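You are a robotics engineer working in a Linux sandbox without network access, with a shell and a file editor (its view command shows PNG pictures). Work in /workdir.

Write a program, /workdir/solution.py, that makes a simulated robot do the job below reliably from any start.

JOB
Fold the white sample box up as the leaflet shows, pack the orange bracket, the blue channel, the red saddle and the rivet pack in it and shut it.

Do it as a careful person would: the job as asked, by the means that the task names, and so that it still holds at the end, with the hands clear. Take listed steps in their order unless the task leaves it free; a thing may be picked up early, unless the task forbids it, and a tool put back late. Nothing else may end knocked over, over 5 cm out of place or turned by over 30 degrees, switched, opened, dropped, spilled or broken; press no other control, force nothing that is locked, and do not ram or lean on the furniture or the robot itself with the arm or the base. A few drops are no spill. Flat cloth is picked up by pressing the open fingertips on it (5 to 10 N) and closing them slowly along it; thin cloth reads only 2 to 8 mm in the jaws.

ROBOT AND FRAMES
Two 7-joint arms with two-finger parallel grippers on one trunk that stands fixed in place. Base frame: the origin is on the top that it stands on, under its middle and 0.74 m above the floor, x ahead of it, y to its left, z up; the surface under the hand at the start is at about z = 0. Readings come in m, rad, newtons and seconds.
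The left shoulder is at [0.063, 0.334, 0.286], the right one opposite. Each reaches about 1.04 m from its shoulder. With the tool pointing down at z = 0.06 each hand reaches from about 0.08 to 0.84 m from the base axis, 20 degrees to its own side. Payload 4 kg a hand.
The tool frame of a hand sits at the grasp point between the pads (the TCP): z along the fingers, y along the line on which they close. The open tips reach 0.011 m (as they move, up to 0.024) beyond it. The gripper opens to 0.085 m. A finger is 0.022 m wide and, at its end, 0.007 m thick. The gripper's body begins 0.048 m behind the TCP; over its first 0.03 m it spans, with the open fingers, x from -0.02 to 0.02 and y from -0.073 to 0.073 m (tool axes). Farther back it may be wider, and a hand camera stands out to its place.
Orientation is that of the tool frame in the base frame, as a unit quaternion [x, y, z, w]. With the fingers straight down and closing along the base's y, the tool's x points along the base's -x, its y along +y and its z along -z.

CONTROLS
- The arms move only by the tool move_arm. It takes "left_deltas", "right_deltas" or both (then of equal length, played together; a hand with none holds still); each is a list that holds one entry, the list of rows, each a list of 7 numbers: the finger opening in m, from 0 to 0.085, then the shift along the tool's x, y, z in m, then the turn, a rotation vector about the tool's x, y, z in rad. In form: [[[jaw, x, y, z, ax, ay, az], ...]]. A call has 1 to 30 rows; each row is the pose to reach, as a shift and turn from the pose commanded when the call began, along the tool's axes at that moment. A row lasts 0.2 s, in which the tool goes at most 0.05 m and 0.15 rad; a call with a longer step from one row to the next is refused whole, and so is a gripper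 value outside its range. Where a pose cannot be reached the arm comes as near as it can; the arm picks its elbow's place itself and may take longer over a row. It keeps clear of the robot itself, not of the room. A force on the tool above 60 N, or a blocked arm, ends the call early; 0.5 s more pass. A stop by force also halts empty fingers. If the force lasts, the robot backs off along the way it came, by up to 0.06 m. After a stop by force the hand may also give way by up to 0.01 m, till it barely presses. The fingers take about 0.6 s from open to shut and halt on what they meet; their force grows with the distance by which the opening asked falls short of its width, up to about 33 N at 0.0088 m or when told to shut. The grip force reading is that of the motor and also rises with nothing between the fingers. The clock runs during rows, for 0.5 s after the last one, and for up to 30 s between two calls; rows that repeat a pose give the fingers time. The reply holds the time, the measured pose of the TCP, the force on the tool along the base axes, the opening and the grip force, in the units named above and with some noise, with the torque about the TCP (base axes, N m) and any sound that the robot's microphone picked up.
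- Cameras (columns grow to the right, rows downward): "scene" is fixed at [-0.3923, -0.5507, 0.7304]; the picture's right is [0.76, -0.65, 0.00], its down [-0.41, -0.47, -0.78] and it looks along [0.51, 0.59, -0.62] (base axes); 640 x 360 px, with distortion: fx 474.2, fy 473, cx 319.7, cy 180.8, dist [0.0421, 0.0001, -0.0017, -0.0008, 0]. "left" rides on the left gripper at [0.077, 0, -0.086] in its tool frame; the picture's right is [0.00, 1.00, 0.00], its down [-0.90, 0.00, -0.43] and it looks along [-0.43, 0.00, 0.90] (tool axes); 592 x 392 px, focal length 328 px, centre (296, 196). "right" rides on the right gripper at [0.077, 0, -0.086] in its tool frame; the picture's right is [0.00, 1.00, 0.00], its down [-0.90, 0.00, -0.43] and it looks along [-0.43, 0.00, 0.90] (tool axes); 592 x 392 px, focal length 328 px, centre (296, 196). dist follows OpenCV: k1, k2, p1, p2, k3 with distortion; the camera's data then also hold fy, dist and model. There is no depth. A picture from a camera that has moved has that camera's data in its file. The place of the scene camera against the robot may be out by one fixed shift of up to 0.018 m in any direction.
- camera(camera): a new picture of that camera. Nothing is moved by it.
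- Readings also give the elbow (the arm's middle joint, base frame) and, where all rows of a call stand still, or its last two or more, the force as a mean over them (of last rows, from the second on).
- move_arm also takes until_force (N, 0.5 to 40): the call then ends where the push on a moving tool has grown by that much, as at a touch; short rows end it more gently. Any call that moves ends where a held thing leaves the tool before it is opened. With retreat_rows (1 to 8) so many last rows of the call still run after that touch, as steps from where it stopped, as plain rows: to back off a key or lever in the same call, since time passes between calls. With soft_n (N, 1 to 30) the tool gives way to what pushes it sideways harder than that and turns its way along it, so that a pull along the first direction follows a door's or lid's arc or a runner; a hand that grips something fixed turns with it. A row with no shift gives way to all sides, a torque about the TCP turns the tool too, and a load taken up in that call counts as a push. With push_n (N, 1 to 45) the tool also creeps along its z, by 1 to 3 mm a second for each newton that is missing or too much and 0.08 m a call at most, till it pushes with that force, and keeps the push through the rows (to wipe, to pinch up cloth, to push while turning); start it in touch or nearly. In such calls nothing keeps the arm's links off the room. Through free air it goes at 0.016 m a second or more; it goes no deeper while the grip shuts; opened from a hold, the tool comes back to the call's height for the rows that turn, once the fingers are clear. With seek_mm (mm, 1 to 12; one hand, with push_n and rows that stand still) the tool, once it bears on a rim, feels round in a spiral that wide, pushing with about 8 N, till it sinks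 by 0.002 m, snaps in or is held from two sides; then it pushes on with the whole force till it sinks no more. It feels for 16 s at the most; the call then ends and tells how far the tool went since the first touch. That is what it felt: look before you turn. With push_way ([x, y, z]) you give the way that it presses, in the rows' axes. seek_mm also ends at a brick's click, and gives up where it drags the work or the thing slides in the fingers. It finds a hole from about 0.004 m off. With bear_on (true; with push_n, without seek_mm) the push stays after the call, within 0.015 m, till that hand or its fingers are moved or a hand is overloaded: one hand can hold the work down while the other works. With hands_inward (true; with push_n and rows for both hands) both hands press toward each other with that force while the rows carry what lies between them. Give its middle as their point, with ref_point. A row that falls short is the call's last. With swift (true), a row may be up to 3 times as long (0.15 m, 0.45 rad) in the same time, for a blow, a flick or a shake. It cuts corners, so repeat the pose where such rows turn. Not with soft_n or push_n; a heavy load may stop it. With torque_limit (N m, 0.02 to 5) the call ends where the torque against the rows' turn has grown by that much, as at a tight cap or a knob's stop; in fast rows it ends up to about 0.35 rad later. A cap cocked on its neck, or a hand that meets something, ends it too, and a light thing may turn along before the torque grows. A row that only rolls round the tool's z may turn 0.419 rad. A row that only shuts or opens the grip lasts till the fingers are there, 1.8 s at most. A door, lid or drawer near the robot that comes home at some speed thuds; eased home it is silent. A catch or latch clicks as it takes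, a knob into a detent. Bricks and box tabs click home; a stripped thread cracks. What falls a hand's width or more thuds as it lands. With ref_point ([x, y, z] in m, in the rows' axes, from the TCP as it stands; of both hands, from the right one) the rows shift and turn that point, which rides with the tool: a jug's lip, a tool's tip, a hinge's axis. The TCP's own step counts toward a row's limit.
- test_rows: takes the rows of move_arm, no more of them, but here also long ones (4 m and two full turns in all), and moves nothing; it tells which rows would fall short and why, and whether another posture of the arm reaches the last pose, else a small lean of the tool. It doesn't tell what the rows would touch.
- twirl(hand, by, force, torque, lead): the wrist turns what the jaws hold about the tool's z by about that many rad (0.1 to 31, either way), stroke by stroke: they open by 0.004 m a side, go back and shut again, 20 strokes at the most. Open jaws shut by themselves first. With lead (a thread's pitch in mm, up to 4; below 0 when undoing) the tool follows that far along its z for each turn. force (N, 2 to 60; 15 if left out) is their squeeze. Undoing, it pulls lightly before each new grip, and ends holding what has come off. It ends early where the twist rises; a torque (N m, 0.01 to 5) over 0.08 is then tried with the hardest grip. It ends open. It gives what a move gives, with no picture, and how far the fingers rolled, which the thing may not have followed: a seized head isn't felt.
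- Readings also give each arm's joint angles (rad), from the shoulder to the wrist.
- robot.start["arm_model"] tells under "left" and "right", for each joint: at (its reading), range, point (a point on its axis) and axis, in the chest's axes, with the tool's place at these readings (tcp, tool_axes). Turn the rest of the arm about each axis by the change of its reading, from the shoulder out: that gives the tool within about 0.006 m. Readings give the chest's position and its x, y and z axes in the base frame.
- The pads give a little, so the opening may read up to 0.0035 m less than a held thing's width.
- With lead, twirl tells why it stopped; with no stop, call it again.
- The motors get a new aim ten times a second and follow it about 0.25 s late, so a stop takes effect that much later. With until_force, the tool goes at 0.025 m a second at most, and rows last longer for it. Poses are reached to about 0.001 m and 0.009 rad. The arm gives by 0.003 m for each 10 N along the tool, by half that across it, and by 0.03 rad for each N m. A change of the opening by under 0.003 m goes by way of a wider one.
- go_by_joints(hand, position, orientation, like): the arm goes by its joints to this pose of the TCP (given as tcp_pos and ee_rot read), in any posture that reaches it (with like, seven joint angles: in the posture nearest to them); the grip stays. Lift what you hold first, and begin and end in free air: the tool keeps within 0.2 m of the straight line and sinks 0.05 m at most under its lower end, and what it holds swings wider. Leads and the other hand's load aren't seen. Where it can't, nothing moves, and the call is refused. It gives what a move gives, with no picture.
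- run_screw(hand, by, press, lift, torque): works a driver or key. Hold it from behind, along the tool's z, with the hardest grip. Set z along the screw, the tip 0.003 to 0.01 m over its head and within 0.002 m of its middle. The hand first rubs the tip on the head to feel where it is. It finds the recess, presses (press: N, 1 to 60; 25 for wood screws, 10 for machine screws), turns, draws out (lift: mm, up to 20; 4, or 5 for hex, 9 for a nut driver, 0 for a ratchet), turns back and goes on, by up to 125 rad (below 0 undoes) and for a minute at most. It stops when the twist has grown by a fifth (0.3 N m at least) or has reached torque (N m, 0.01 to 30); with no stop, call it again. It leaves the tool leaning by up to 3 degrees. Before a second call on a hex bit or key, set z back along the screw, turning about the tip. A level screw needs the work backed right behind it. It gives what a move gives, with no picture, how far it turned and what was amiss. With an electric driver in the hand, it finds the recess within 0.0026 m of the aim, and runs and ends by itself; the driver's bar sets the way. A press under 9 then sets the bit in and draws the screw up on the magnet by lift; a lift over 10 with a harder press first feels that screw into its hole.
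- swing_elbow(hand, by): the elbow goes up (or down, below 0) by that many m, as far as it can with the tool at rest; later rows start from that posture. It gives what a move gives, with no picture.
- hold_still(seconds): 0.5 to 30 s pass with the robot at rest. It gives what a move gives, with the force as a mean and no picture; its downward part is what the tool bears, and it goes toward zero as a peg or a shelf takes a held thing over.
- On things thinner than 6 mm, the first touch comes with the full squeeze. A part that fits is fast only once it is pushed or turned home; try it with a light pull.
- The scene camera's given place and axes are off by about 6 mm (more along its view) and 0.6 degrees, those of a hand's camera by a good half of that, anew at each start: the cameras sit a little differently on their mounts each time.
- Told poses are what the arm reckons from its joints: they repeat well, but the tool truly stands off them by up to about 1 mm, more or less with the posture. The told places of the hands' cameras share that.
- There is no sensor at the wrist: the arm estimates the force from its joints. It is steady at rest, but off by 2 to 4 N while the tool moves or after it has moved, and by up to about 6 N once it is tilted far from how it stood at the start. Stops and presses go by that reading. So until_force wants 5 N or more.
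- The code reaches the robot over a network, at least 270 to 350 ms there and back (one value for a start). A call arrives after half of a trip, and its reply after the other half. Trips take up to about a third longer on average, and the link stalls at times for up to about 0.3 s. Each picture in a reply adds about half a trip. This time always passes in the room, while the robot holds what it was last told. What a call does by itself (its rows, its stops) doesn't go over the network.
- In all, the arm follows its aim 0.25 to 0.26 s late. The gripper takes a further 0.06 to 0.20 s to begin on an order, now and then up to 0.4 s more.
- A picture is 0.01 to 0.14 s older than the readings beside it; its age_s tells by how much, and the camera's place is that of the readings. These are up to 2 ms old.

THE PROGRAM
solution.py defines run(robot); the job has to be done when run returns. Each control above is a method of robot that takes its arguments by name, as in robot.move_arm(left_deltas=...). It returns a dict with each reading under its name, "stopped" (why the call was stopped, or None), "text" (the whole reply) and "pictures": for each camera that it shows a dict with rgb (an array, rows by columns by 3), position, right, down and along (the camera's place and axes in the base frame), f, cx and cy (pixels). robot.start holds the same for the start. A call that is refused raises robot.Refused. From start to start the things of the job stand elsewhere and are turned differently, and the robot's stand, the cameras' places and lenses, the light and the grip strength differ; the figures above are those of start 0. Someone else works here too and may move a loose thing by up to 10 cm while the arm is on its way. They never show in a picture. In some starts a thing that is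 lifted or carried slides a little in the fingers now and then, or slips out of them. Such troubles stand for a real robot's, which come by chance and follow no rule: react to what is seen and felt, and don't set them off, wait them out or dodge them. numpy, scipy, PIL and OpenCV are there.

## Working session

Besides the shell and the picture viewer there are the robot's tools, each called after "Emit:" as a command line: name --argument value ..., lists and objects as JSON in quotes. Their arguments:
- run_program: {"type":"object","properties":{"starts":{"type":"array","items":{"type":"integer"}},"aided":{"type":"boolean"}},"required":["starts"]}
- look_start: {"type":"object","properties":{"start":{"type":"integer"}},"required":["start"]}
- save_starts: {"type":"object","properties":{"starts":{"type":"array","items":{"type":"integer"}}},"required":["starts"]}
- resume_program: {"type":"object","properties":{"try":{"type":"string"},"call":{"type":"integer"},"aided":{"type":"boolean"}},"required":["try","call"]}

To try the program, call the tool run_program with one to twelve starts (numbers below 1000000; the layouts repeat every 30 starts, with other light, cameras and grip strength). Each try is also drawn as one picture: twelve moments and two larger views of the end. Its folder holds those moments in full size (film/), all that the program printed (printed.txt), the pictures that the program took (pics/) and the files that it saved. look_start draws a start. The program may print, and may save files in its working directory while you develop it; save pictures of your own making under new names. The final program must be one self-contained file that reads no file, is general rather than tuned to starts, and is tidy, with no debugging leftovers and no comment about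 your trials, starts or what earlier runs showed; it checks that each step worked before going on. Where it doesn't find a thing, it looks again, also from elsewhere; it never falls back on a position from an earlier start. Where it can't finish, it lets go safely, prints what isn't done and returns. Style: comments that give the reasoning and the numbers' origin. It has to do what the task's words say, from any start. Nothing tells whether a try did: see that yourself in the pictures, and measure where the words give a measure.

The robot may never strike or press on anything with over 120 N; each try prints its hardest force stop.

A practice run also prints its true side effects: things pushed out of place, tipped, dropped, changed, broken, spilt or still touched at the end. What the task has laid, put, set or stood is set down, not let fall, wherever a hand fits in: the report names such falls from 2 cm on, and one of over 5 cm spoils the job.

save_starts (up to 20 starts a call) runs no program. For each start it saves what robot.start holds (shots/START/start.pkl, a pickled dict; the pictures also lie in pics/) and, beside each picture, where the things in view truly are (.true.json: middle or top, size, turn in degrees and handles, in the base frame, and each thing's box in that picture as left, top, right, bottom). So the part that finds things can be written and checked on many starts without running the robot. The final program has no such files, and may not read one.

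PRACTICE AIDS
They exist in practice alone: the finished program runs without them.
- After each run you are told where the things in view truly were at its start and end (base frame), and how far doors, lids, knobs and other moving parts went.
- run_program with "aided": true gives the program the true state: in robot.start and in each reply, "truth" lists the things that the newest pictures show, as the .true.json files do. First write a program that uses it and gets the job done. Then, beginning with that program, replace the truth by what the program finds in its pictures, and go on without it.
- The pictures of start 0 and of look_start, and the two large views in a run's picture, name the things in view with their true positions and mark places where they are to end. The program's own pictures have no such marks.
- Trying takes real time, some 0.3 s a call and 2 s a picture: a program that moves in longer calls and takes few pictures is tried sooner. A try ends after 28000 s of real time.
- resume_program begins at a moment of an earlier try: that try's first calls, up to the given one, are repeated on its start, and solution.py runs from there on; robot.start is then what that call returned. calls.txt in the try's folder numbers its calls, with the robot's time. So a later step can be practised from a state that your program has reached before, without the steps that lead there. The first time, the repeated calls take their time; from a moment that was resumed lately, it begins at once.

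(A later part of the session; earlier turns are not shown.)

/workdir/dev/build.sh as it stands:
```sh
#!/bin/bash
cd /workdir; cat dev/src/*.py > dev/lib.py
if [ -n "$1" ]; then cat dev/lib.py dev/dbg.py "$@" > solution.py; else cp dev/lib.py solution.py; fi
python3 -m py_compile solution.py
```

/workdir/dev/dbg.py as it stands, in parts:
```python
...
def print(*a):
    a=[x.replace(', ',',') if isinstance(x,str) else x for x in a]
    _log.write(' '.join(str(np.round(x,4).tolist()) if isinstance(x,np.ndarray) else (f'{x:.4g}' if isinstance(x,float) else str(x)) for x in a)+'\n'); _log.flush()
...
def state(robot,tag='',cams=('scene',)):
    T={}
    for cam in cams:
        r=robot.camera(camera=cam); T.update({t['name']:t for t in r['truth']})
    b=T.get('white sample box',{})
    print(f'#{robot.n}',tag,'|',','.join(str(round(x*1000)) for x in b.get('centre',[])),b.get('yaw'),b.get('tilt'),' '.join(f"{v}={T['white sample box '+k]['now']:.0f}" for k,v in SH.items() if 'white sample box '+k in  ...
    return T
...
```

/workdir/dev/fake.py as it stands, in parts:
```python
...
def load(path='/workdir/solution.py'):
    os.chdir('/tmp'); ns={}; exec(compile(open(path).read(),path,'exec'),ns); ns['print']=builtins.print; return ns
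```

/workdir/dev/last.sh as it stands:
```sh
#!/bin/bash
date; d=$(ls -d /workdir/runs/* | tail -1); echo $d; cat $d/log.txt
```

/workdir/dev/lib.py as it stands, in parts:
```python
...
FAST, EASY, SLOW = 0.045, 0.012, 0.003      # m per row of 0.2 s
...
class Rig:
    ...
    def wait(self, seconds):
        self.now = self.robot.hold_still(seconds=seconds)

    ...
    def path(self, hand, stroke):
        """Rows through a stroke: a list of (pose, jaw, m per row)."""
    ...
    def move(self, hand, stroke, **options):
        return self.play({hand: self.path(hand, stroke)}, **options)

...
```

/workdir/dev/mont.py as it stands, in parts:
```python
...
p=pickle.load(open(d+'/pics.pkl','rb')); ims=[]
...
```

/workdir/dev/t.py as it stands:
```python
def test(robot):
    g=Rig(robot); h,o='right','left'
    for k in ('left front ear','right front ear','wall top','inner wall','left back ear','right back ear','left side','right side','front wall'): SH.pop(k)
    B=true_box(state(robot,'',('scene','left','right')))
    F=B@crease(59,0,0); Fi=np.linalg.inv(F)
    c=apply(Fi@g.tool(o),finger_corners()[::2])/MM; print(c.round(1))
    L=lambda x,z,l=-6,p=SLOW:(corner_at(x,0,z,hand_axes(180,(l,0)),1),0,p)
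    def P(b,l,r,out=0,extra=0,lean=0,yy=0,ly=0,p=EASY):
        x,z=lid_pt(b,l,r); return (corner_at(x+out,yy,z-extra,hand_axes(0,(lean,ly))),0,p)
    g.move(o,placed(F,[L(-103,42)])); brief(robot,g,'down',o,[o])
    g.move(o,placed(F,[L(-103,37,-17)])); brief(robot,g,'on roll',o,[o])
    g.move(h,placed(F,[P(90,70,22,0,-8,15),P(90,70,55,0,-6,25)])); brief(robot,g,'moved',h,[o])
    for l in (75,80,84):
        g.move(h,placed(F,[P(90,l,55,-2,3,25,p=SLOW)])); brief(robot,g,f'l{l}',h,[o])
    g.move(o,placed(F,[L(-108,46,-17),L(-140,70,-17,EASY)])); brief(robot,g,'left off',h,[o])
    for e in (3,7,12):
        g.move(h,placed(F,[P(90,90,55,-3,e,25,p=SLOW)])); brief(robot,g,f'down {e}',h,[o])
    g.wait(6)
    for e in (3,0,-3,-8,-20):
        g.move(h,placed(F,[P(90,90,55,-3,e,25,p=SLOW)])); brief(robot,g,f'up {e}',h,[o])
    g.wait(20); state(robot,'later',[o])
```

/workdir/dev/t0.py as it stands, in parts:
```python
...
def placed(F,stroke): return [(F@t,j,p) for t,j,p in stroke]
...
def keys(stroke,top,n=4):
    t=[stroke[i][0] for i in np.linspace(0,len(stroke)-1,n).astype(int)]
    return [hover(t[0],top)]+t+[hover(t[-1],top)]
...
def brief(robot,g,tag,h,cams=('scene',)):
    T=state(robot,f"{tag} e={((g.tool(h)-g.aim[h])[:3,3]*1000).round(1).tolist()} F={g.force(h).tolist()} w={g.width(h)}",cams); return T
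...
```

Emit:
resume_program --try "052_start3" --call 237 --aided true

```text
start 3: the program ran to its end; ended at 608 s after 12 calls; force stops 1, the hardest at 63 N; side effects: pk box roll is still touched; pk box lid is still touched; pk box flap is still touched; picture: runs/053_start3/film.png
truly, at the start (base frame, m): white sample box middle [0.256, -0.02, 0.002], turned 83.0 degrees; orange bracket middle [0.185, -0.377, 0.014], turned -85.0 degrees; white sample box inside top [0.254, -0.02, 0.003], turned 83.0 degrees; blue channel middle [0.055, -0.24, 0.012], turned -4.0 degrees; red saddle middle [0.157, 0.201, 0.012], turned -139.0 degrees; rivet pack middle [0.337, -0.237, 0.012], turned 158.0 degrees; white sample box inner wall middle [0.379, -0.036, 0.002], turned to 0.0 degrees (shut 90.0, open 0.0); white sample box wall top middle [0.357, -0.033, 0.002], turned to -0.0 degrees (shut 90.0, open 0.0); white sample box front wall middle [0.334, -0.03, 0.002], turned to -0.0 degrees (shut 90.0, open 0.0); white sample box right front ear middle [0.35, 0.085, 0.002], turned to 0.0 degrees (shut 90.0, open 0.0); white sample box left front ear middle [0.32, -0.145, 0.002], turned to 0.0 degrees (shut 90.0, open 0.0); white sample box right side middle [0.271, 0.095, 0.002], turned to 0.0 degrees (shut 90.0, open 0.0); white sample box left side middle [0.241, -0.135, 0.002], turned to 0.0 degrees (shut 90.0, open 0.0); white sample box back wall middle [0.178, -0.01, 0.002], turned to -0.0 degrees (shut 90.0, open 0.0); white sample box right back ear middle [0.193, 0.105, 0.002], turned to 0.0 degrees (shut 90.0, open 0.0); white sample box left back ear middle [0.163, -0.125, 0.002], turned to 0.0 degrees (shut 90.0, open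 0.0)
truly, at the end (base frame, m): white sample box middle [0.272, 0.085, 0.002], turned 180.0 degrees; orange bracket middle [0.185, -0.377, 0.014], turned -85.0 degrees; blue channel middle [0.055, -0.24, 0.012], turned -4.0 degrees; red saddle middle [0.157, 0.201, 0.012], turned -139.0 degrees; rivet pack middle [0.337, -0.237, 0.012], turned 158.0 degrees; white sample box wall top middle [0.273, 0.141, 0.041], turned to 82.9 degrees (shut 90.0, open 0.0); white sample box lid middle [0.272, 0.07, 0.071], turned to 56.5 degrees (shut 90.0, open 0.0); white sample box lid flap middle [0.273, 0.127, 0.092], turned to 72.4 degrees (shut 90.0, open 0.0); white sample box inner wall middle [0.273, 0.137, 0.022], turned to 96.0 degrees (shut 90.0, open 0.0); white sample box front wall middle [0.273, 0.144, 0.021], turned to 89.2 degrees (shut 90.0, open 0.0); white sample box back wall middle [0.272, 0.026, 0.021], turned to 89.2 degrees (shut 90.0, open 0.0); white sample box right back ear middle [0.197, 0.03, 0.021], turned to 91.3 degrees (shut 90.0, open 0.0); white sample box left back ear middle [0.347, 0.029, 0.021], turned to 90.6 degrees (shut 90.0, open 0.0); white sample box right lid wing middle [0.179, 0.081, 0.061], turned to 86.3 degrees (shut 90.0, open 0.0); white sample box left lid wing middle [0.365, 0.079, 0.061], turned to 85.6 degrees (shut 90.0, open 0.0); white sample box right side middle [0.175, 0.086, 0.021], turned to 88.6 degrees (shut 90.0, open 0.0)
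truly, parts that move: white sample box inner wall turns from 90 (shut) to 0 (open) degrees: 0 at the start, 0 to 96 on the way, 96 at the end; white sample box wall top turns from 90 (shut) to 0 (open) degrees: -0 at the start, -0 to 82.9 on the way, 82.9 at the end; white sample box front wall turns from 90 (shut) to 0 (open) degrees: -0 at the start, -0 to 90.7 on the way, 89.2 at the end; white sample box right front ear turns from 90 (shut) to 0 (open) degrees: 0 at the start, 0 to 0 on the way, 0 at the end; white sample box left front ear turns from 90 (shut) to 0 (open) degrees: 0 at the start, 0 to 0 on the way, 0 at the end; white sample box right side turns from 90 (shut) to 0 (open) degrees: 0 at the start, 0 to 88.7 on the way, 88.6 at the end; white sample box left side turns from 90 (shut) to 0 (open) degrees: 0 at the start, 0 to 88.7 on the way, 88.6 at the end; white sample box back wall turns from 90 (shut) to 0 (open) degrees: -0 at the start, -0 to 91.9 on the way, 89.2 at the end
```

```bash
/workdir/dev/last.sh | grep -v -E "^   press|^pair" | cut -c1-200
```

```text
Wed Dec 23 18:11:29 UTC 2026
/workdir/runs/053_start3
#3  | 272,81,2 180 0 BW=88 LID=68 FL=102 LW=86 RW=86
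[[-104.0, -6.4, 43.2], [-104.0, 6.6, 43.2], [-125.9, -6.4, 41.0], [-125.9, 6.6, 40.9]]
#5 down e=[0.1,0.3,1.2] F=[-0.3,4.8,3.5] w=0.0 | 272,81,2 180 0 BW=88 LID=68 FL=102 LW=86 RW=86
#7 on roll e=[0.2,-0.3,8.0] F=[-3.7,4.6,25.0] w=0.0 | 272,81,1 180 0 BW=88 LID=67 FL=99 LW=86 RW=86
#9 moved e=[0.8,-8.6,0.3] F=[1.2,-19.6,8.2] w=0.0 | 272,83,2 180 0 BW=92 LID=56 FL=84 LW=86 RW=86
#11 l75 e=[0.9,-11.4,12.7] F=[-3.3,-33.1,36.1] w=0.0 | 273,83,1 180 0 BW=92 LID=56 FL=81 LW=86 RW=86
   [12 move_arm] stopped in row 2 (right hand): the force on the tool passed its limit at 63 N (the readings are from after the stop); the commanded pose is now the measured one
Traceback (most recent call last):
  File "solution.py",line 421,in run
    try: test(robot)
         ~~~~^^^^^^^
  File "solution.py",line 726,in test
    g.move(h,placed(F,[P(90,l,55,-2,3,25,p=SLOW)])); brief(robot,g,f'l{l}',h,[o])
    ~~~~~~^^^^^^^^^^^^^^^^^^^^^^^^^^^^^^^^^^^^^^^^^
  File "solution.py",line 268,in move
    return self.play({hand: self.path(hand,stroke)},**options)
           ~~~~~~~~~^^^^^^^^^^^^^^^^^^^^^^^^^^^^^^^^^^^^^^^^^^^^
  File "solution.py",line 243,in play
    raise Trouble(self.now["stopped"] or "a pose is out of reach")
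<run_path>.Trouble: stopped in row 2 (right hand): the force on the tool passed its limit at 63 N (the readings are from after the stop); the commanded pose is now the measured one
```

```bash
cd /workdir && python3 - <<'EOF'
s=open('dev/t.py').read()
a=s.index("    g.move(o,placed(F,[L(-103,42)]))")
s=s[:a]+'''    g.move(o,placed(F,[L(-104,45)])); brief(robot,g,'down',o,[o])
    for l,e in ((72,4),(76,6),(80,8)):
        g.move(h,placed(F,[P(90,l,22,-2,e,15,p=SLOW)])); brief(robot,g,f'l{l}',h,[o])
    g.move(o,placed(F,[L(-108,46,-10),L(-140,60,-17,EASY)])); brief(robot,g,'left off',h,[o])
    for e in (8,12):
        g.move(h,placed(F,[P(90,90,22,-3,e,15,p=SLOW)])); brief(robot,g,f'down {e}',h,[o])
    g.wait(6)
    for e in (5,2,0,-3,-20):
        g.move(h,placed(F,[P(90,90,22,-3,e,15,p=SLOW)])); brief(robot,g,f'up {e}',h,[o])
    g.wait(20); state(robot,'later',[o])
'''
open('dev/t.py','w').write(s)
EOF
dev/build.sh dev/t0.py dev/t.py
```

```text
(no output)
```

Emit:
resume_program --try "052_start3" --call 237 --aided true

```text
start 3: the program ran to its end; ended at 650 s after 30 calls; force stops 0; side effects: pk box lid is still touched; picture: runs/054_start3/film.png
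truly, at the start (base frame, m): white sample box middle [0.256, -0.02, 0.002], turned 83.0 degrees; orange bracket middle [0.185, -0.377, 0.014], turned -85.0 degrees; white sample box inside top [0.254, -0.02, 0.003], turned 83.0 degrees; blue channel middle [0.055, -0.24, 0.012], turned -4.0 degrees; red saddle middle [0.157, 0.201, 0.012], turned -139.0 degrees; rivet pack middle [0.337, -0.237, 0.012], turned 158.0 degrees; white sample box inner wall middle [0.379, -0.036, 0.002], turned to 0.0 degrees (shut 90.0, open 0.0); white sample box wall top middle [0.357, -0.033, 0.002], turned to -0.0 degrees (shut 90.0, open 0.0); white sample box front wall middle [0.334, -0.03, 0.002], turned to -0.0 degrees (shut 90.0, open 0.0); white sample box right front ear middle [0.35, 0.085, 0.002], turned to 0.0 degrees (shut 90.0, open 0.0); white sample box left front ear middle [0.32, -0.145, 0.002], turned to 0.0 degrees (shut 90.0, open 0.0); white sample box right side middle [0.271, 0.095, 0.002], turned to 0.0 degrees (shut 90.0, open 0.0); white sample box left side middle [0.241, -0.135, 0.002], turned to 0.0 degrees (shut 90.0, open 0.0); white sample box back wall middle [0.178, -0.01, 0.002], turned to -0.0 degrees (shut 90.0, open 0.0); white sample box right back ear middle [0.193, 0.105, 0.002], turned to 0.0 degrees (shut 90.0, open 0.0); white sample box left back ear middle [0.163, -0.125, 0.002], turned to 0.0 degrees (shut 90.0, open 0.0)
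truly, at the end (base frame, m): white sample box middle [0.272, 0.123, 0.002], turned -180.0 degrees; orange bracket middle [0.185, -0.377, 0.014], turned -85.0 degrees; blue channel middle [0.055, -0.24, 0.012], turned -4.0 degrees; red saddle middle [0.156, 0.202, 0.012], turned -138.0 degrees; rivet pack middle [0.337, -0.237, 0.012], turned 158.0 degrees; white sample box lid middle [0.272, 0.057, 0.087], turned to 47.0 degrees (shut 90.0, open 0.0); white sample box wall top middle [0.272, 0.179, 0.041], turned to 82.8 degrees (shut 90.0, open 0.0); white sample box inner wall middle [0.272, 0.175, 0.023], turned to 96.1 degrees (shut 90.0, open 0.0); white sample box front wall middle [0.272, 0.182, 0.021], turned to 89.2 degrees (shut 90.0, open 0.0); white sample box back wall middle [0.272, 0.053, 0.018], turned to 58.0 degrees (shut 90.0, open 0.0); white sample box lid flap middle [0.272, 0.086, 0.142], turned to 65.1 degrees (shut 90.0, open 0.0); white sample box right lid wing middle [0.179, 0.071, 0.086], turned to 86.3 degrees (shut 90.0, open 0.0); white sample box right back ear middle [0.197, 0.067, 0.022], turned to 90.6 degrees (shut 90.0, open 0.0); white sample box left lid wing middle [0.365, 0.071, 0.086], turned to 85.6 degrees (shut 90.0, open 0.0); white sample box left back ear middle [0.346, 0.067, 0.021], turned to 90.0 degrees (shut 90.0, open 0.0); white sample box left side middle [0.369, 0.123, 0.021], turned to 88.6 degrees (shut 90.0, open 0.0)
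truly, parts that move: white sample box inner wall turns from 90 (shut) to 0 (open) degrees: 0 at the start, 0 to 96.1 on the way, 96.1 at the end; white sample box wall top turns from 90 (shut) to 0 (open) degrees: -0 at the start, -0 to 82.9 on the way, 82.8 at the end; white sample box front wall turns from 90 (shut) to 0 (open) degrees: -0 at the start, -0 to 89.3 on the way, 89.2 at the end; white sample box right front ear turns from 90 (shut) to 0 (open) degrees: 0 at the start, 0 to 0 on the way, 0 at the end; white sample box left front ear turns from 90 (shut) to 0 (open) degrees: 0 at the start, 0 to 0 on the way, 0 at the end; white sample box right side turns from 90 (shut) to 0 (open) degrees: 0 at the start, 0 to 88.6 on the way, 88.5 at the end; white sample box left side turns from 90 (shut) to 0 (open) degrees: 0 at the start, 0 to 88.6 on the way, 88.6 at the end; white sample box back wall turns from 90 (shut) to 0 (open) degrees: -0 at the start, -0 to 91.4 on the way, 58 at the end
```

```bash
/workdir/dev/last.sh | grep -v -E "^   press|^pair" | cut -c1-200
```

```text
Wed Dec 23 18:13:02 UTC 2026
/workdir/runs/054_start3
#3  | 272,81,2 180 0 BW=88 LID=68 FL=102 LW=86 RW=86
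[[-104.0, -6.4, 43.2], [-104.0, 6.6, 43.2], [-125.9, -6.4, 41.0], [-125.9, 6.6, 40.9]]
#5 down e=[0.0,-0.7,-0.9] F=[0.6,2.5,-0.6] w=0.0 | 272,81,2 180 0 BW=88 LID=68 FL=102 LW=86 RW=86
#7 l72 e=[0.2,-1.6,5.3] F=[-0.6,-10.3,16.9] w=0.0 | 272,81,1 180 0 BW=91 LID=66 FL=107 LW=86 RW=86
#9 l76 e=[0.2,-0.1,6.1] F=[-0.2,-8.4,17.2] w=0.0 | 272,82,1 180 0 BW=91 LID=72 FL=113 LW=86 RW=86
#11 l80 e=[0.3,-0.2,9.3] F=[-0.3,-9.4,26.0] w=0.0 | 272,82,1 180 0 BW=91 LID=72 FL=113 LW=86 RW=86
#13 left off e=[0.7,0.7,9.0] F=[-1.1,-6.2,25.0] w=0.0 | 272,83,1 180 0 BW=91 LID=74 FL=98 LW=86 RW=86
#15 down 8 e=[0.7,-0.2,12.5] F=[-2.1,-8.3,33.2] w=0.0 | 272,84,1 180 0 BW=91 LID=74 FL=98 LW=86 RW=86
#17 down 12 e=[1.2,1.0,16.6] F=[-3.0,-9.4,42.1] w=0.0 | 273,85,1 180 0 BW=91 LID=74 FL=98 LW=86 RW=86
#20 up 5 e=[2.0,3.7,9.6] F=[0.4,-2.7,23.1] w=0.0 | 273,88,1 180 0 BW=91 LID=75 FL=98 LW=86 RW=86
#22 up 2 e=[2.0,3.5,6.7] F=[2.1,-1.7,16.0] w=0.0 | 273,88,1 180 0 BW=90 LID=75 FL=97 LW=86 RW=86
#24 up 0 e=[2.0,3.0,5.1] F=[2.0,-1.7,13.8] w=0.0 | 273,88,1 180 0 BW=90 LID=76 FL=96 LW=86 RW=86
#26 up -3 e=[1.7,2.5,2.2] F=[2.6,-0.8,8.1] w=0.0 | 273,88,1 180 0 BW=89 LID=77 FL=95 LW=86 RW=86
#28 up -20 e=[-0.4,1.9,-0.8] F=[1.8,-1.3,-1.8] w=0.0 | 272,123,2 -180 0 BW=58 LID=47 LW=86 RW=86
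#30 later | 272,123,2 -180 0 BW=58 LID=47 LW=86 RW=86
```

```bash
cd /workdir && python3 - <<'EOF'
s=open('dev/t.py').read()
a=s.index("    g.move(o,placed(F,[L(-104,45)]))")
s=s[:a]+'''    g.move(o,placed(F,[L(-105,46,-9)])); brief(robot,g,'down',o,[o])
    for l,e,k in ((72,3,6),(76,5,3),(80,6,0)):
        g.move(h,placed(F,[P(90,l,22,-1,e,k,p=SLOW)])); brief(robot,g,f'l{l}',h,[o])
    g.move(o,placed(F,[L(-108,47,-10),L(-150,60,-22,EASY)])); brief(robot,g,'left off',h,[o])
    for e in (8,13):
        g.move(h,placed(F,[P(90,90,22,-1,e,-6,p=SLOW)])); brief(robot,g,f'down {e}',h,[o])
    g.wait(6)
    for e in (4,1,-1,-3,-8):
        g.move(h,placed(F,[P(90,90,22,-1,e,-6,p=SLOW)])); brief(robot,g,f'up {e}',h,[o])
    g.wait(20); state(robot,'later',[o])
'''
open('dev/t.py','w').write(s)
EOF
dev/build.sh dev/t0.py dev/t.py
```

```text
(no output)
```

Emit:
resume_program --try "052_start3" --call 237 --aided true

```text
start 3: the program ran to its end; ended at 607 s after 12 calls; force stops 0; side effects: pk box lid is still touched; picture: runs/055_start3/film.png
truly, at the start (base frame, m): white sample box middle [0.256, -0.02, 0.002], turned 83.0 degrees; orange bracket middle [0.185, -0.377, 0.014], turned -85.0 degrees; white sample box inside top [0.254, -0.02, 0.003], turned 83.0 degrees; blue channel middle [0.055, -0.24, 0.012], turned -4.0 degrees; red saddle middle [0.157, 0.201, 0.012], turned -139.0 degrees; rivet pack middle [0.337, -0.237, 0.012], turned 158.0 degrees; white sample box inner wall middle [0.379, -0.036, 0.002], turned to 0.0 degrees (shut 90.0, open 0.0); white sample box wall top middle [0.357, -0.033, 0.002], turned to -0.0 degrees (shut 90.0, open 0.0); white sample box front wall middle [0.334, -0.03, 0.002],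 turned to -0.0 degrees (shut 90.0, open 0.0); white sample box right front ear middle [0.35, 0.085, 0.002], turned to 0.0 degrees (shut 90.0, open 0.0); white sample box left front ear middle [0.32, -0.145, 0.002], turned to 0.0 degrees (shut 90.0, open 0.0); white sample box right side middle [0.271, 0.095, 0.002], turned to 0.0 degrees (shut 90.0, open 0.0); white sample box left side middle [0.241, -0.135, 0.002], turned to 0.0 degrees (shut 90.0, open 0.0); white sample box back wall middle [0.178, -0.01, 0.002], turned to -0.0 degrees (shut 90.0, open 0.0); white sample box right back ear middle [0.193, 0.105, 0.002], turned to 0.0 degrees (shut 90.0, open 0.0); white sample box left back ear middle [0.163, -0.125, 0.002], turned to 0.0 degrees (shut 90.0, open 0.0)
truly, at the end (base frame, m): white sample box middle [0.272, 0.084, 0.002], turned 180.0 degrees; orange bracket middle [0.185, -0.377, 0.014], turned -85.0 degrees; blue channel middle [0.055, -0.24, 0.012], turned -4.0 degrees; red saddle middle [0.157, 0.201, 0.012], turned -139.0 degrees; rivet pack middle [0.337, -0.237, 0.012], turned 158.0 degrees; white sample box wall top middle [0.272, 0.14, 0.041], turned to 82.9 degrees (shut 90.0, open 0.0); white sample box back wall middle [0.272, 0.024, 0.021], turned to 89.9 degrees (shut 90.0, open 0.0); white sample box lid middle [0.272, 0.079, 0.043], turned to 88.0 degrees (shut 90.0, open 0.0); white sample box lid flap middle [0.272, 0.132, 0.029], turned to 91.6 degrees (shut 90.0, open 0.0); white sample box front wall middle [0.272, 0.143, 0.021], turned to 89.2 degrees (shut 90.0, open 0.0); white sample box inner wall middle [0.272, 0.136, 0.022], turned to 96.0 degrees (shut 90.0, open 0.0); white sample box right lid wing middle [0.179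, 0.082, 0.029], turned to 86.8 degrees (shut 90.0, open 0.0); white sample box left lid wing middle [0.365, 0.081, 0.029], turned to 86.8 degrees (shut 90.0, open 0.0); white sample box right side middle [0.175, 0.084, 0.021], turned to 88.6 degrees (shut 90.0, open 0.0); white sample box left side middle [0.369, 0.083, 0.021], turned to 88.6 degrees (shut 90.0, open 0.0); leaflet middle [-0.169, 0.011, 0.133], turned 90.0 degrees
truly, parts that move: white sample box inner wall turns from 90 (shut) to 0 (open) degrees: 0 at the start, 0 to 96 on the way, 96 at the end; white sample box wall top turns from 90 (shut) to 0 (open) degrees: -0 at the start, -0 to 82.9 on the way, 82.9 at the end; white sample box front wall turns from 90 (shut) to 0 (open) degrees: -0 at the start, -0 to 89.3 on the way, 89.2 at the end; white sample box right front ear turns from 90 (shut) to 0 (open) degrees: 0 at the start, 0 to 0 on the way, 0 at the end; white sample box left front ear turns from 90 (shut) to 0 (open) degrees: 0 at the start, 0 to 0 on the way, 0 at the end; white sample box right side turns from 90 (shut) to 0 (open) degrees: 0 at the start, 0 to 88.6 on the way, 88.6 at the end; white sample box left side turns from 90 (shut) to 0 (open) degrees: 0 at the start, 0 to 88.6 on the way, 88.6 at the end; white sample box back wall turns from 90 (shut) to 0 (open) degrees: -0 at the start, -0 to 90.8 on the way, 89.9 at the end
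```

```bash
/workdir/dev/last.sh | grep -v -E "^   press|^pair" | cut -c1-200
```

```text
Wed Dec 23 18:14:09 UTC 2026
/workdir/runs/055_start3
#3  | 272,81,2 180 0 BW=88 LID=68 FL=102 LW=86 RW=86
[[-104.0, -6.4, 43.2], [-104.0, 6.6, 43.2], [-125.9, -6.4, 41.0], [-125.9, 6.6, 40.9]]
#5 down e=[0.1,-1.1,-0.2] F=[-0.3,2.1,-1.0] w=0.0 | 272,81,2 180 0 BW=88 LID=67 FL=100 LW=86 RW=86
#7 l72 e=[0.4,0.2,4.8] F=[0.5,-7.8,13.8] w=0.0 | 272,83,1 180 0 BW=91 LID=64 FL=105 LW=86 RW=86
#9 l76 e=[0.3,0.3,7.3] F=[0.3,-7.3,12.8] w=0.0 | 272,83,1 180 0 BW=91 LID=68 FL=109 LW=86 RW=86
#11 l80 e=[0.5,0.8,9.4] F=[-1.8,-9.0,23.9] w=0.0 | 272,83,1 180 0 BW=91 LID=68 FL=109 LW=86 RW=86
   [12 move_arm] left hand out of reach,approached as far as the arm can: row 5 (row 5: joint 4 at its end (1 is at the shoulder); short by 0.009 m and 0.035 rad)
Traceback (most recent call last):
  File "solution.py",line 421,in run
    try: test(robot)
         ~~~~^^^^^^^
  File "solution.py",line 725,in test
    g.move(o,placed(F,[L(-108,47,-10),L(-150,60,-22,EASY)])); brief(robot,g,'left off',h,[o])
    ~~~~~~^^^^^^^^^^^^^^^^^^^^^^^^^^^^^^^^^^^^^^^^^^^^^^^^^^
  File "solution.py",line 268,in move
    return self.play({hand: self.path(hand,stroke)},**options)
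           ~~~~~~~~~^^^^^^^^^^^^^^^^^^^^^^^^^^^^^^^^^^^^^^^^^^^^
  File "solution.py",line 243,in play
    raise Trouble(self.now["stopped"] or "a pose is out of reach")
<run_path>.Trouble: a pose is out of reach
```

```bash
cd /workdir && python3 - <<'EOF'
s=open('dev/t.py').read()
a=s.index("    g.move(o,placed(F,[L(-105,46,-9)]))")
s=s[:a]+'''    for e in (6,):
        g.move(h,placed(F,[P(90,90,25,-1,e,-6,p=SLOW)])); brief(robot,g,f'down {e}',h,[o])
    g.wait(6)
    for e in (2,0,-2,-5,-12):
        g.move(h,placed(F,[P(90,90,25,-1,e,-6,p=SLOW)])); brief(robot,g,f'up {e}',h,[o])
    g.wait(5); state(robot,'later',[o])
    g.wait(20); state(robot,'later',[o])
'''
open('dev/t.py','w').write(s)
EOF
dev/build.sh dev/t0.py dev/t.py
```

```text
(no output)
```

Emit:
resume_program --try "055_start3" --call 249 --aided true

```text
start 3: the program ran to its end; ended at 655 s after 20 calls; force stops 0; side effects: none; picture: runs/056_start3/film.png
truly, at the start (base frame, m): white sample box middle [0.256, -0.02, 0.002], turned 83.0 degrees; orange bracket middle [0.185, -0.377, 0.014], turned -85.0 degrees; white sample box inside top [0.254, -0.02, 0.003], turned 83.0 degrees; blue channel middle [0.055, -0.24, 0.012], turned -4.0 degrees; red saddle middle [0.157, 0.201, 0.012], turned -139.0 degrees; rivet pack middle [0.337, -0.237, 0.012], turned 158.0 degrees; white sample box inner wall middle [0.379, -0.036, 0.002], turned to 0.0 degrees (shut 90.0, open 0.0); white sample box wall top middle [0.357, -0.033, 0.002], turned to -0.0 degrees (shut 90.0, open 0.0); white sample box front wall middle [0.334, -0.03, 0.002], turned to -0.0 degrees (shut 90.0, open 0.0); white sample box right front ear middle [0.35, 0.085, 0.002], turned to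 0.0 degrees (shut 90.0, open 0.0); white sample box left front ear middle [0.32, -0.145, 0.002], turned to 0.0 degrees (shut 90.0, open 0.0); white sample box right side middle [0.271, 0.095, 0.002], turned to 0.0 degrees (shut 90.0, open 0.0); white sample box left side middle [0.241, -0.135, 0.002], turned to 0.0 degrees (shut 90.0, open 0.0); white sample box back wall middle [0.178, -0.01, 0.002], turned to -0.0 degrees (shut 90.0, open 0.0); white sample box right back ear middle [0.193, 0.105, 0.002], turned to 0.0 degrees (shut 90.0, open 0.0); white sample box left back ear middle [0.163, -0.125, 0.002], turned to 0.0 degrees (shut 90.0, open 0.0)
truly, at the end (base frame, m): white sample box middle [0.27, 0.087, 0.002], turned 180.0 degrees; orange bracket middle [0.185, -0.377, 0.014], turned -85.0 degrees; blue channel middle [0.055, -0.24, 0.012], turned -4.0 degrees; red saddle middle [0.157, 0.201, 0.012], turned -139.0 degrees; rivet pack middle [0.337, -0.237, 0.012], turned 158.0 degrees; white sample box wall top middle [0.271, 0.143, 0.041], turned to 82.8 degrees (shut 90.0, open 0.0); white sample box lid middle [0.27, 0.081, 0.037], turned to 94.3 degrees (shut 90.0, open 0.0); white sample box back wall middle [0.27, 0.028, 0.021], turned to 89.2 degrees (shut 90.0, open 0.0); white sample box front wall middle [0.271, 0.146, 0.021], turned to 89.3 degrees (shut 90.0, open 0.0); white sample box inner wall middle [0.271, 0.139, 0.022], turned to 96.0 degrees (shut 90.0, open 0.0); white sample box left lid wing middle [0.363, 0.082, 0.023], turned to 87.2 degrees (shut 90.0, open 0.0); white sample box right lid wing middle [0.178, 0.083, 0.023], turned to 87.2 degrees (shut 90.0, open 0.0); white sample box left side middle [0.367, 0.086, 0.021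], turned to 89.5 degrees (shut 90.0, open 0.0); white sample box right side middle [0.174, 0.087, 0.021], turned to 89.5 degrees (shut 90.0, open 0.0); leaflet middle [-0.169, 0.011, 0.133], turned 90.0 degrees
truly, parts that move: white sample box inner wall turns from 90 (shut) to 0 (open) degrees: 0 at the start, 0 to 96 on the way, 96 at the end; white sample box wall top turns from 90 (shut) to 0 (open) degrees: -0 at the start, -0 to 82.9 on the way, 82.8 at the end; white sample box front wall turns from 90 (shut) to 0 (open) degrees: -0 at the start, -0 to 89.3 on the way, 89.3 at the end; white sample box right front ear turns from 90 (shut) to 0 (open) degrees: 0 at the start, 0 to 0 on the way, 0 at the end; white sample box left front ear turns from 90 (shut) to 0 (open) degrees: 0 at the start, 0 to 0 on the way, 0 at the end; white sample box right side turns from 90 (shut) to 0 (open) degrees: 0 at the start, 0 to 89.5 on the way, 89.5 at the end; white sample box left side turns from 90 (shut) to 0 (open) degrees: 0 at the start, 0 to 89.5 on the way, 89.5 at the end; white sample box back wall turns from 90 (shut) to 0 (open) degrees: -0 at the start, -0 to 90.8 on the way, 89.2 at the end
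```

```bash
/workdir/dev/last.sh | grep -v -E "^   press|^pair" | cut -c1-200
```

```text
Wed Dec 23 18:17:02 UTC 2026
/workdir/runs/056_start3
#3  | 272,84,2 180 0 BW=90 LID=88 FL=91 LW=87 RW=87
[[-126.9, -5.9, 53.7], [-126.8, 7.1, 53.7], [-147.9, -5.8, 47.3], [-147.9, 7.2, 47.3]]
#5 down 6 e=[0.3,-1.6,3.7] F=[-1.3,-7.3,20.7] w=0.0 | 272,85,1 180 0 BW=91 LID=93 LW=87 RW=87
#8 up 2 e=[-0.0,-0.3,-0.1] F=[0.4,-1.6,9.3] w=0.0 | 272,87,1 180 0 BW=91 LID=93 LW=87 RW=87
#10 up 0 e=[-0.0,-0.5,-1.9] F=[1.7,-0.7,5.5] w=0.0 | 272,87,2 180 0 BW=90 LID=94 LW=87 RW=87
#12 up -2 e=[-1.7,-0.4,-3.5] F=[1.5,-1.6,-0.3] w=0.0 | 270,87,2 180 0 BW=89 LID=94 LW=87 RW=87
#14 up -5 e=[-1.3,-0.4,-3.2] F=[1.3,0.3,-1.5] w=0.0 | 270,87,2 180 0 BW=89 LID=94 LW=87 RW=87
#16 up -12 e=[-1.0,-0.2,-2.6] F=[1.1,-0.1,-0.6] w=0.0 | 270,87,2 180 0 BW=89 LID=94 LW=87 RW=87
#18 later | 270,87,2 180 0 BW=89 LID=94 LW=87 RW=87
#20 later | 270,87,2 180 0 BW=89 LID=94 LW=87 RW=87
```

```bash
cd /workdir && cp dev/t.py dev/t_056.py; ls runs/056_start3/film | tail -4
```

```text
08_654s.png
09_654s.png
10_655s.png
11_655s.png
```

View /workdir/runs/056_start3/film.png

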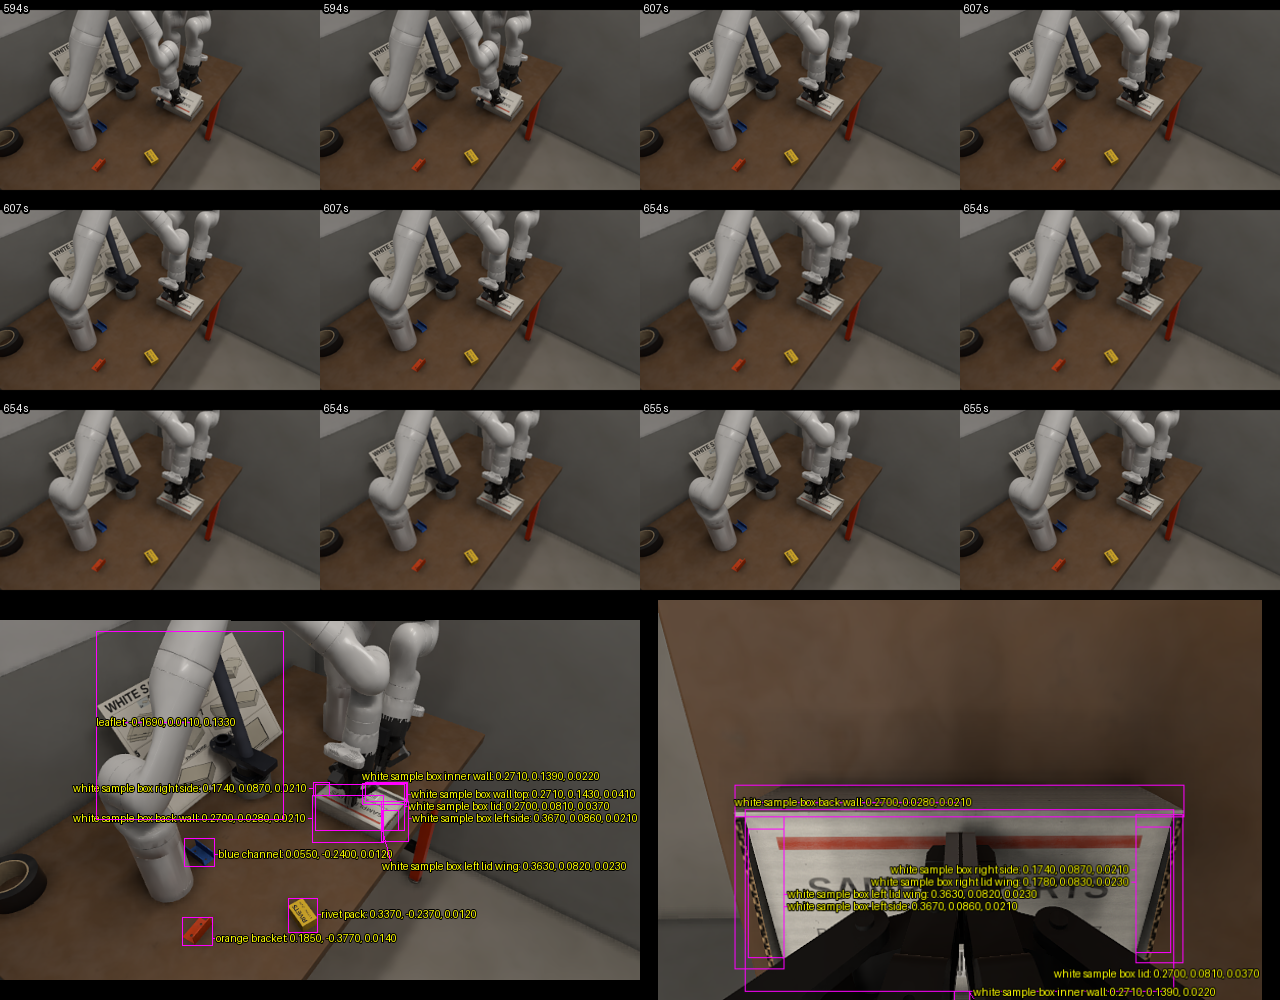

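```bash
cd /workdir && cat dev/tools.py dev/fake.py dev/mont.py; head -c 400 dev/boxposes.json; cat > dev/lay.py <<'EOF'
import json,glob,numpy as np,cv2
def truth(n):
    T={}
    for f in glob.glob(f'/workdir/shots/{n}/pics/*.true.json'):
        d=json.load(open(f))
        for t in (d if isinstance(d,list) else d.get('things',d)): T[t['name']]=t
    return T
if __name__=='__main__':
    BP=json.load(open('dev/boxposes.json'))
    W,H=260,170; im=np.full((H*6,W*5,3),255,np.uint8)
    half=[(-145,90),(-105,97),(-106,133),(106,133),(106,97),(110,97),(142,122),(200,122),(206,86),(237,77)]
    out=np.array(half+[(u,-v) for u,v in half[::-1]])/1000
    for n in range(30):
        T=truth(n); ox,oy=(n%5)*W,(n//5)*H
        P=lambda p:(int(ox+W/2-p[1]*200),int(oy+115-p[0]*200))
        def poly(pts,c,yaw,col,fill=False):
            a=np.radians(yaw); R=np.array([[np.cos(a),-np.sin(a)],[np.sin(a),np.cos(a)]])
            q=np.array([P(R@p+c[:2]) for p in np.array(pts)])
            cv2.fillPoly(im,[q],col) if fill else cv2.polylines(im,[q],True,col)
        b=BP[str(n)] if isinstance(BP,dict) else BP[n]
        poly(out,np.array(b[:2]),b[2],(0,0,0))
        for k,col in {'orange bracket':(0,140,255),'blue channel':(255,0,0),'red saddle':(0,0,220),'rivet pack':(0,200,200)}.items():
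            if k in T:
                s=np.array(T[k]['size'][:2])/2; poly([s*[1,1],s*[1,-1],s*[-1,-1],s*[-1,1]],np.array(T[k]['centre']),T[k]['yaw'],col,True)
        if 'leaflet' in T: poly([(-.21,-.105),(.21,-.105),(.21,.105),(-.21,.105)],np.array(T['leaflet']['centre']),T['leaflet']['yaw'],(0,160,0))
        for y in(-.33,0,.33): cv2.circle(im,P((0.06*(y!=0),y)),9,(128,128,128),-1)
        cv2.rectangle(im,(ox,oy),(ox+W,oy+H),(200,200,200)); cv2.putText(im,str(n),(ox+3,oy+15),0,.5,(0,0,0))
        print(n,[k for k in T if not k.startswith('white') and k not in('orange bracket','blue channel','red saddle','rivet pack','leaflet')],end=' ')
    cv2.imwrite('v/lay.png',im)
EOF
python3 dev/lay.py
```

```text
import cv2,json,numpy as np
def load(path):
    d=json.load(open(path+'.json')); d={k:(np.array(v) if isinstance(v,list) else v) for k,v in d.items()}
    d['rgb']=cv2.imread(path+'.png')[:,:,::-1].copy(); return d
def proj(c,P):
    d=np.asarray(P,float)-c['position']; z=d@c['along']; x=d@c['right']/z; y=d@c['down']/z
    if 'dist' in c:
        k1,k2,p1,p2,k3=c['dist']; r=x*x+y*y; g=1+k1*r+k2*r*r+k3*r**3
        x,y=x*g+2*p1*x*y+p2*(r+2*x*x),y*g+p1*(r+2*y*y)+2*p2*x*y
    return np.stack([c['cx']+c['f']*x,c['cy']+c.get('fy',c['f'])*y],-1)
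import pickle,sys,os,builtins
class Fake:
    def __init__(s,n=3): s.start=pickle.load(open(f'/workdir/shots/{n}/start.pkl','rb'))
def load(path='/workdir/solution.py'):
    os.chdir('/tmp'); ns={}; exec(compile(open(path).read(),path,'exec'),ns); ns['print']=builtins.print; return ns
import pickle,numpy as np,cv2,sys,glob
d=sorted(glob.glob('/workdir/runs/'+sys.argv[1]+'*'))[-1]; want=[int(a) for a in sys.argv[2:]]
p=pickle.load(open(d+'/pics.pkl','rb')); ims=[]
for x in p:
    if x[0] in want or not want:
        im=np.zeros((392,640,3),np.uint8); r=x[2]['rgb'][:,:,::-1]; im[:r.shape[0],:r.shape[1]]=r
        cv2.putText(im,str(x[0]),(5,25),0,0.8,(0,255,255),2); ims.append(im)
n=2 if len(ims)<=4 else 3 if len(ims)<=9 else 4
if len(ims)==1:n=1
while len(ims)%n: ims.append(ims[0]*0)
im=np.vstack([np.hstack(ims[i:i+n]) for i in range(0,len(ims),n)])
if n>2: im=cv2.resize(im,None,fx=2.2/n,fy=2.2/n,interpolation=cv2.INTER_AREA)
cv2.imwrite('/workdir/v/a.png',im)
{"0": [0.11688450065051713, -0.15917774818768365, -0.20446283394018963], "1": [0.20930242951442996, -0.0026567419116849756, -2.9197565192203148], "2": [0.14581055214902522, 0.003151684981409663, -0.1591951694168712], "3": [0.2556594850363194, -0.01992964410797259, 3.011199822526954], "4": [0.14499695381360617, 0.08809320972160292, -3.08935161613957], "5": [0.12739707879559217, -0.004111073076077360 ['duct tape'] 1 [] 2 ['duct tape'] 3 [] 4 [] 5 ['duct tape'] 6 ['duct tape'] 7 [] 8 ['duct tape'] 9 [] 10 ['duct tape'] 11 ['duct tape'] 12 [] 13 ['duct tape'] 14 [] 15 ['duct tape'] 16 [] 17 [] 18 [] 19 ['duct tape'] 20 ['duct tape'] 21 [] 22 ['duct tape'] 23 ['duct tape'] 24 ['duct tape'] 25 ['duct tape'] 26 [] 27 ['duct tape'] 28 [] 29 [] 
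```

View /workdir/v/lay.png

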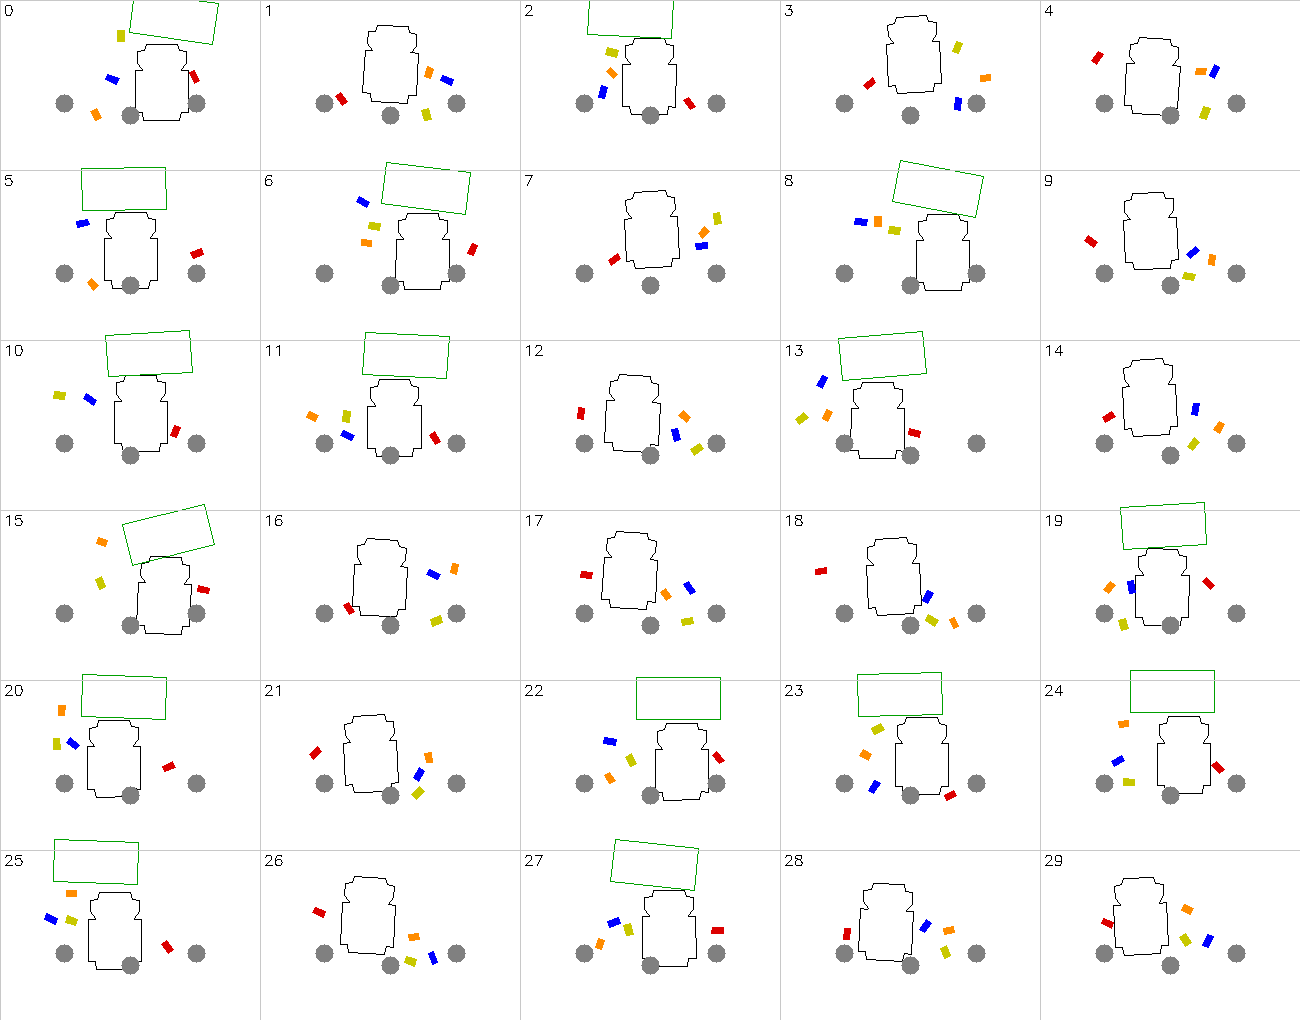

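```bash
cd /workdir && sed -i 's/np.array(b\[:2\]),b\[2\]/np.array(b[:2]),np.degrees(b[2])/' dev/lay.py && python3 dev/lay.py >/dev/null; python3 - <<'EOF'
import sys; sys.path.insert(0,'/workdir/dev')
from lay import *
import pickle
for n in range(30):
    T=truth(n); s=pickle.load(open(f'/workdir/shots/{n}/start.pkl','rb'))
    print(n,s['left_tcp_pos'],s['right_tcp_pos'],T.get('duct tape',{}).get('centre'),T.get('leaflet',{}).get('centre'),T.get('leaflet',{}).get('yaw'),T.get('leaflet',{}).get('size') if n<3 else '')
print(s.keys(), s['pictures']['left'].keys())
EOF
```

```text
0 [0.4587, 0.0314, 0.2506] [0.4385, -0.3214, 0.2654] [0.54, 0.37, 0.024] [0.485, -0.218, 0.133] -98.0 [0.42, 0.193, 0.265]
1 [0.3759, 0.0016, 0.2664] [0.3647, -0.4873, 0.3392] None None None None
2 [0.391, 0.4301, 0.2968] [0.3759, -0.0213, 0.3181] [0.54, 0.47, 0.024] [0.497, 0.099, 0.133] -93.0 [0.42, 0.193, 0.265]
3 [0.3754, -0.0256, 0.2725] [0.4086, -0.5499, 0.2815] None None None 
4 [0.4191, 0.1888, 0.2853] [0.4275, -0.1689, 0.279] None None None 
5 [0.5083, 0.4, 0.2383] [0.4518, -0.0858, 0.2934] [0.54, 0.47, 0.024] [0.481, 0.03, 0.133] -89.0 
6 [0.4571, 0.0499, 0.2391] [0.4194, -0.4534, 0.2816] [0.54, 0.37, 0.024] [0.484, -0.18, 0.133] -97.0 
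7 [0.5424, -0.0316, 0.3296] [0.3853, -0.3837, 0.3335] None None None 
8 [0.451, 0.0897, 0.291] [0.3803, -0.2586, 0.3413] [0.54, 0.37, 0.024] [0.481, -0.141, 0.133] -101.0 
9 [0.4532, 0.3016, 0.2596] [0.3742, -0.0375, 0.31] None None None 
10 [0.4251, 0.4181, 0.2918] [0.375, -0.0286, 0.2964] [0.54, 0.47, 0.024] [0.506, -0.095, 0.133] -87.0 
11 [0.4053, 0.4781, 0.2825] [0.3766, 0.0081, 0.3106] [0.54, 0.47, 0.024] [0.497, -0.08, 0.133] -93.0 
12 [0.4667, 0.2791, 0.3235] [0.499, -0.216, 0.2509] None None None 
13 [0.4235, 0.5657, 0.2573] [0.3728, 0.0535, 0.2921] [0.54, 0.67, 0.024] [0.496, 0.138, 0.133] -85.0 
14 [0.5072, 0.1954, 0.2651] [0.4393, -0.1361, 0.3221] None None None 
15 [0.4337, 0.1522, 0.2542] [0.5302, -0.3744, 0.2848] [0.54, 0.37, 0.024] [0.452, -0.193, 0.133] -76.0 
16 [0.5426, 0.0361, 0.3147] [0.4125, -0.3546, 0.3359] None None None 
17 [0.4956, 0.3352, 0.329] [0.4312, -0.1595, 0.2977] None None None 
18 [0.5216, 0.4258, 0.3171] [0.4573, -0.0479, 0.262] None None None 
19 [0.4707, 0.5875, 0.2476] [0.3749, 0.0293, 0.2741] [0.54, 0.47, 0.024] [0.495, 0.032, 0.133] -86.0 
20 [0.4906, 0.5459, 0.2454] [0.3755, 0.0154, 0.3011] [0.54, 0.57, 0.024] [0.489, 0.029, 0.133] -92.0 
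21 [0.5101, 0.2696, 0.3107] [0.5189, -0.1617, 0.2414] None None None 
22 [0.4421, 0.1268, 0.2376] [0.4871, -0.3208, 0.2534] [0.54, 0.37, 0.024] [0.484, -0.144, 0.133] -90.0 
23 [0.4776, 0.2599, 0.3125] [0.439, -0.1367, 0.3338] [0.54, 0.47, 0.024] [0.503, 0.05, 0.133] -89.0 
24 [0.4736, 0.2666, 0.3246] [0.5366, -0.0851, 0.2832] [0.54, 0.47, 0.024] [0.518, -0.012, 0.133] -90.0 
25 [0.4351, 0.6377, 0.322] [0.3748, 0.0358, 0.3398] [0.54, 0.57, 0.024] [0.513, 0.169, 0.133] -92.0 
26 [0.5262, 0.4547, 0.2736] [0.4466, -0.1102, 0.3041] None None None 
27 [0.5098, 0.1874, 0.2546] [0.44, -0.1348, 0.3409] [0.54, 0.37, 0.024] [0.501, -0.024, 0.133] -96.0 
28 [0.4755, 0.2626, 0.3132] [0.3725, -0.0527, 0.3403] None None None 
29 [0.4903, 0.3505, 0.2546] [0.3761, -0.0074, 0.2627] None None None 
dict_keys(['stopped', 'text', 'time', 'left_tcp_pos', 'left_ee_rot', 'left_ft_force', 'left_moment', 'left_width', 'left_grip_force', 'left_joint angles', 'left_elbow', 'right_tcp_pos', 'right_ee_rot', 'right_ft_force', 'right_moment', 'right_width', 'right_grip_force', 'right_joint angles', 'right_elbow', 'chest position', 'chest axes', 'pictures', 'arm_model']) dict_keys(['position', 'right', 'down', 'along', 'f', 'cx', 'cy', 'age_s', 'rgb'])
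```

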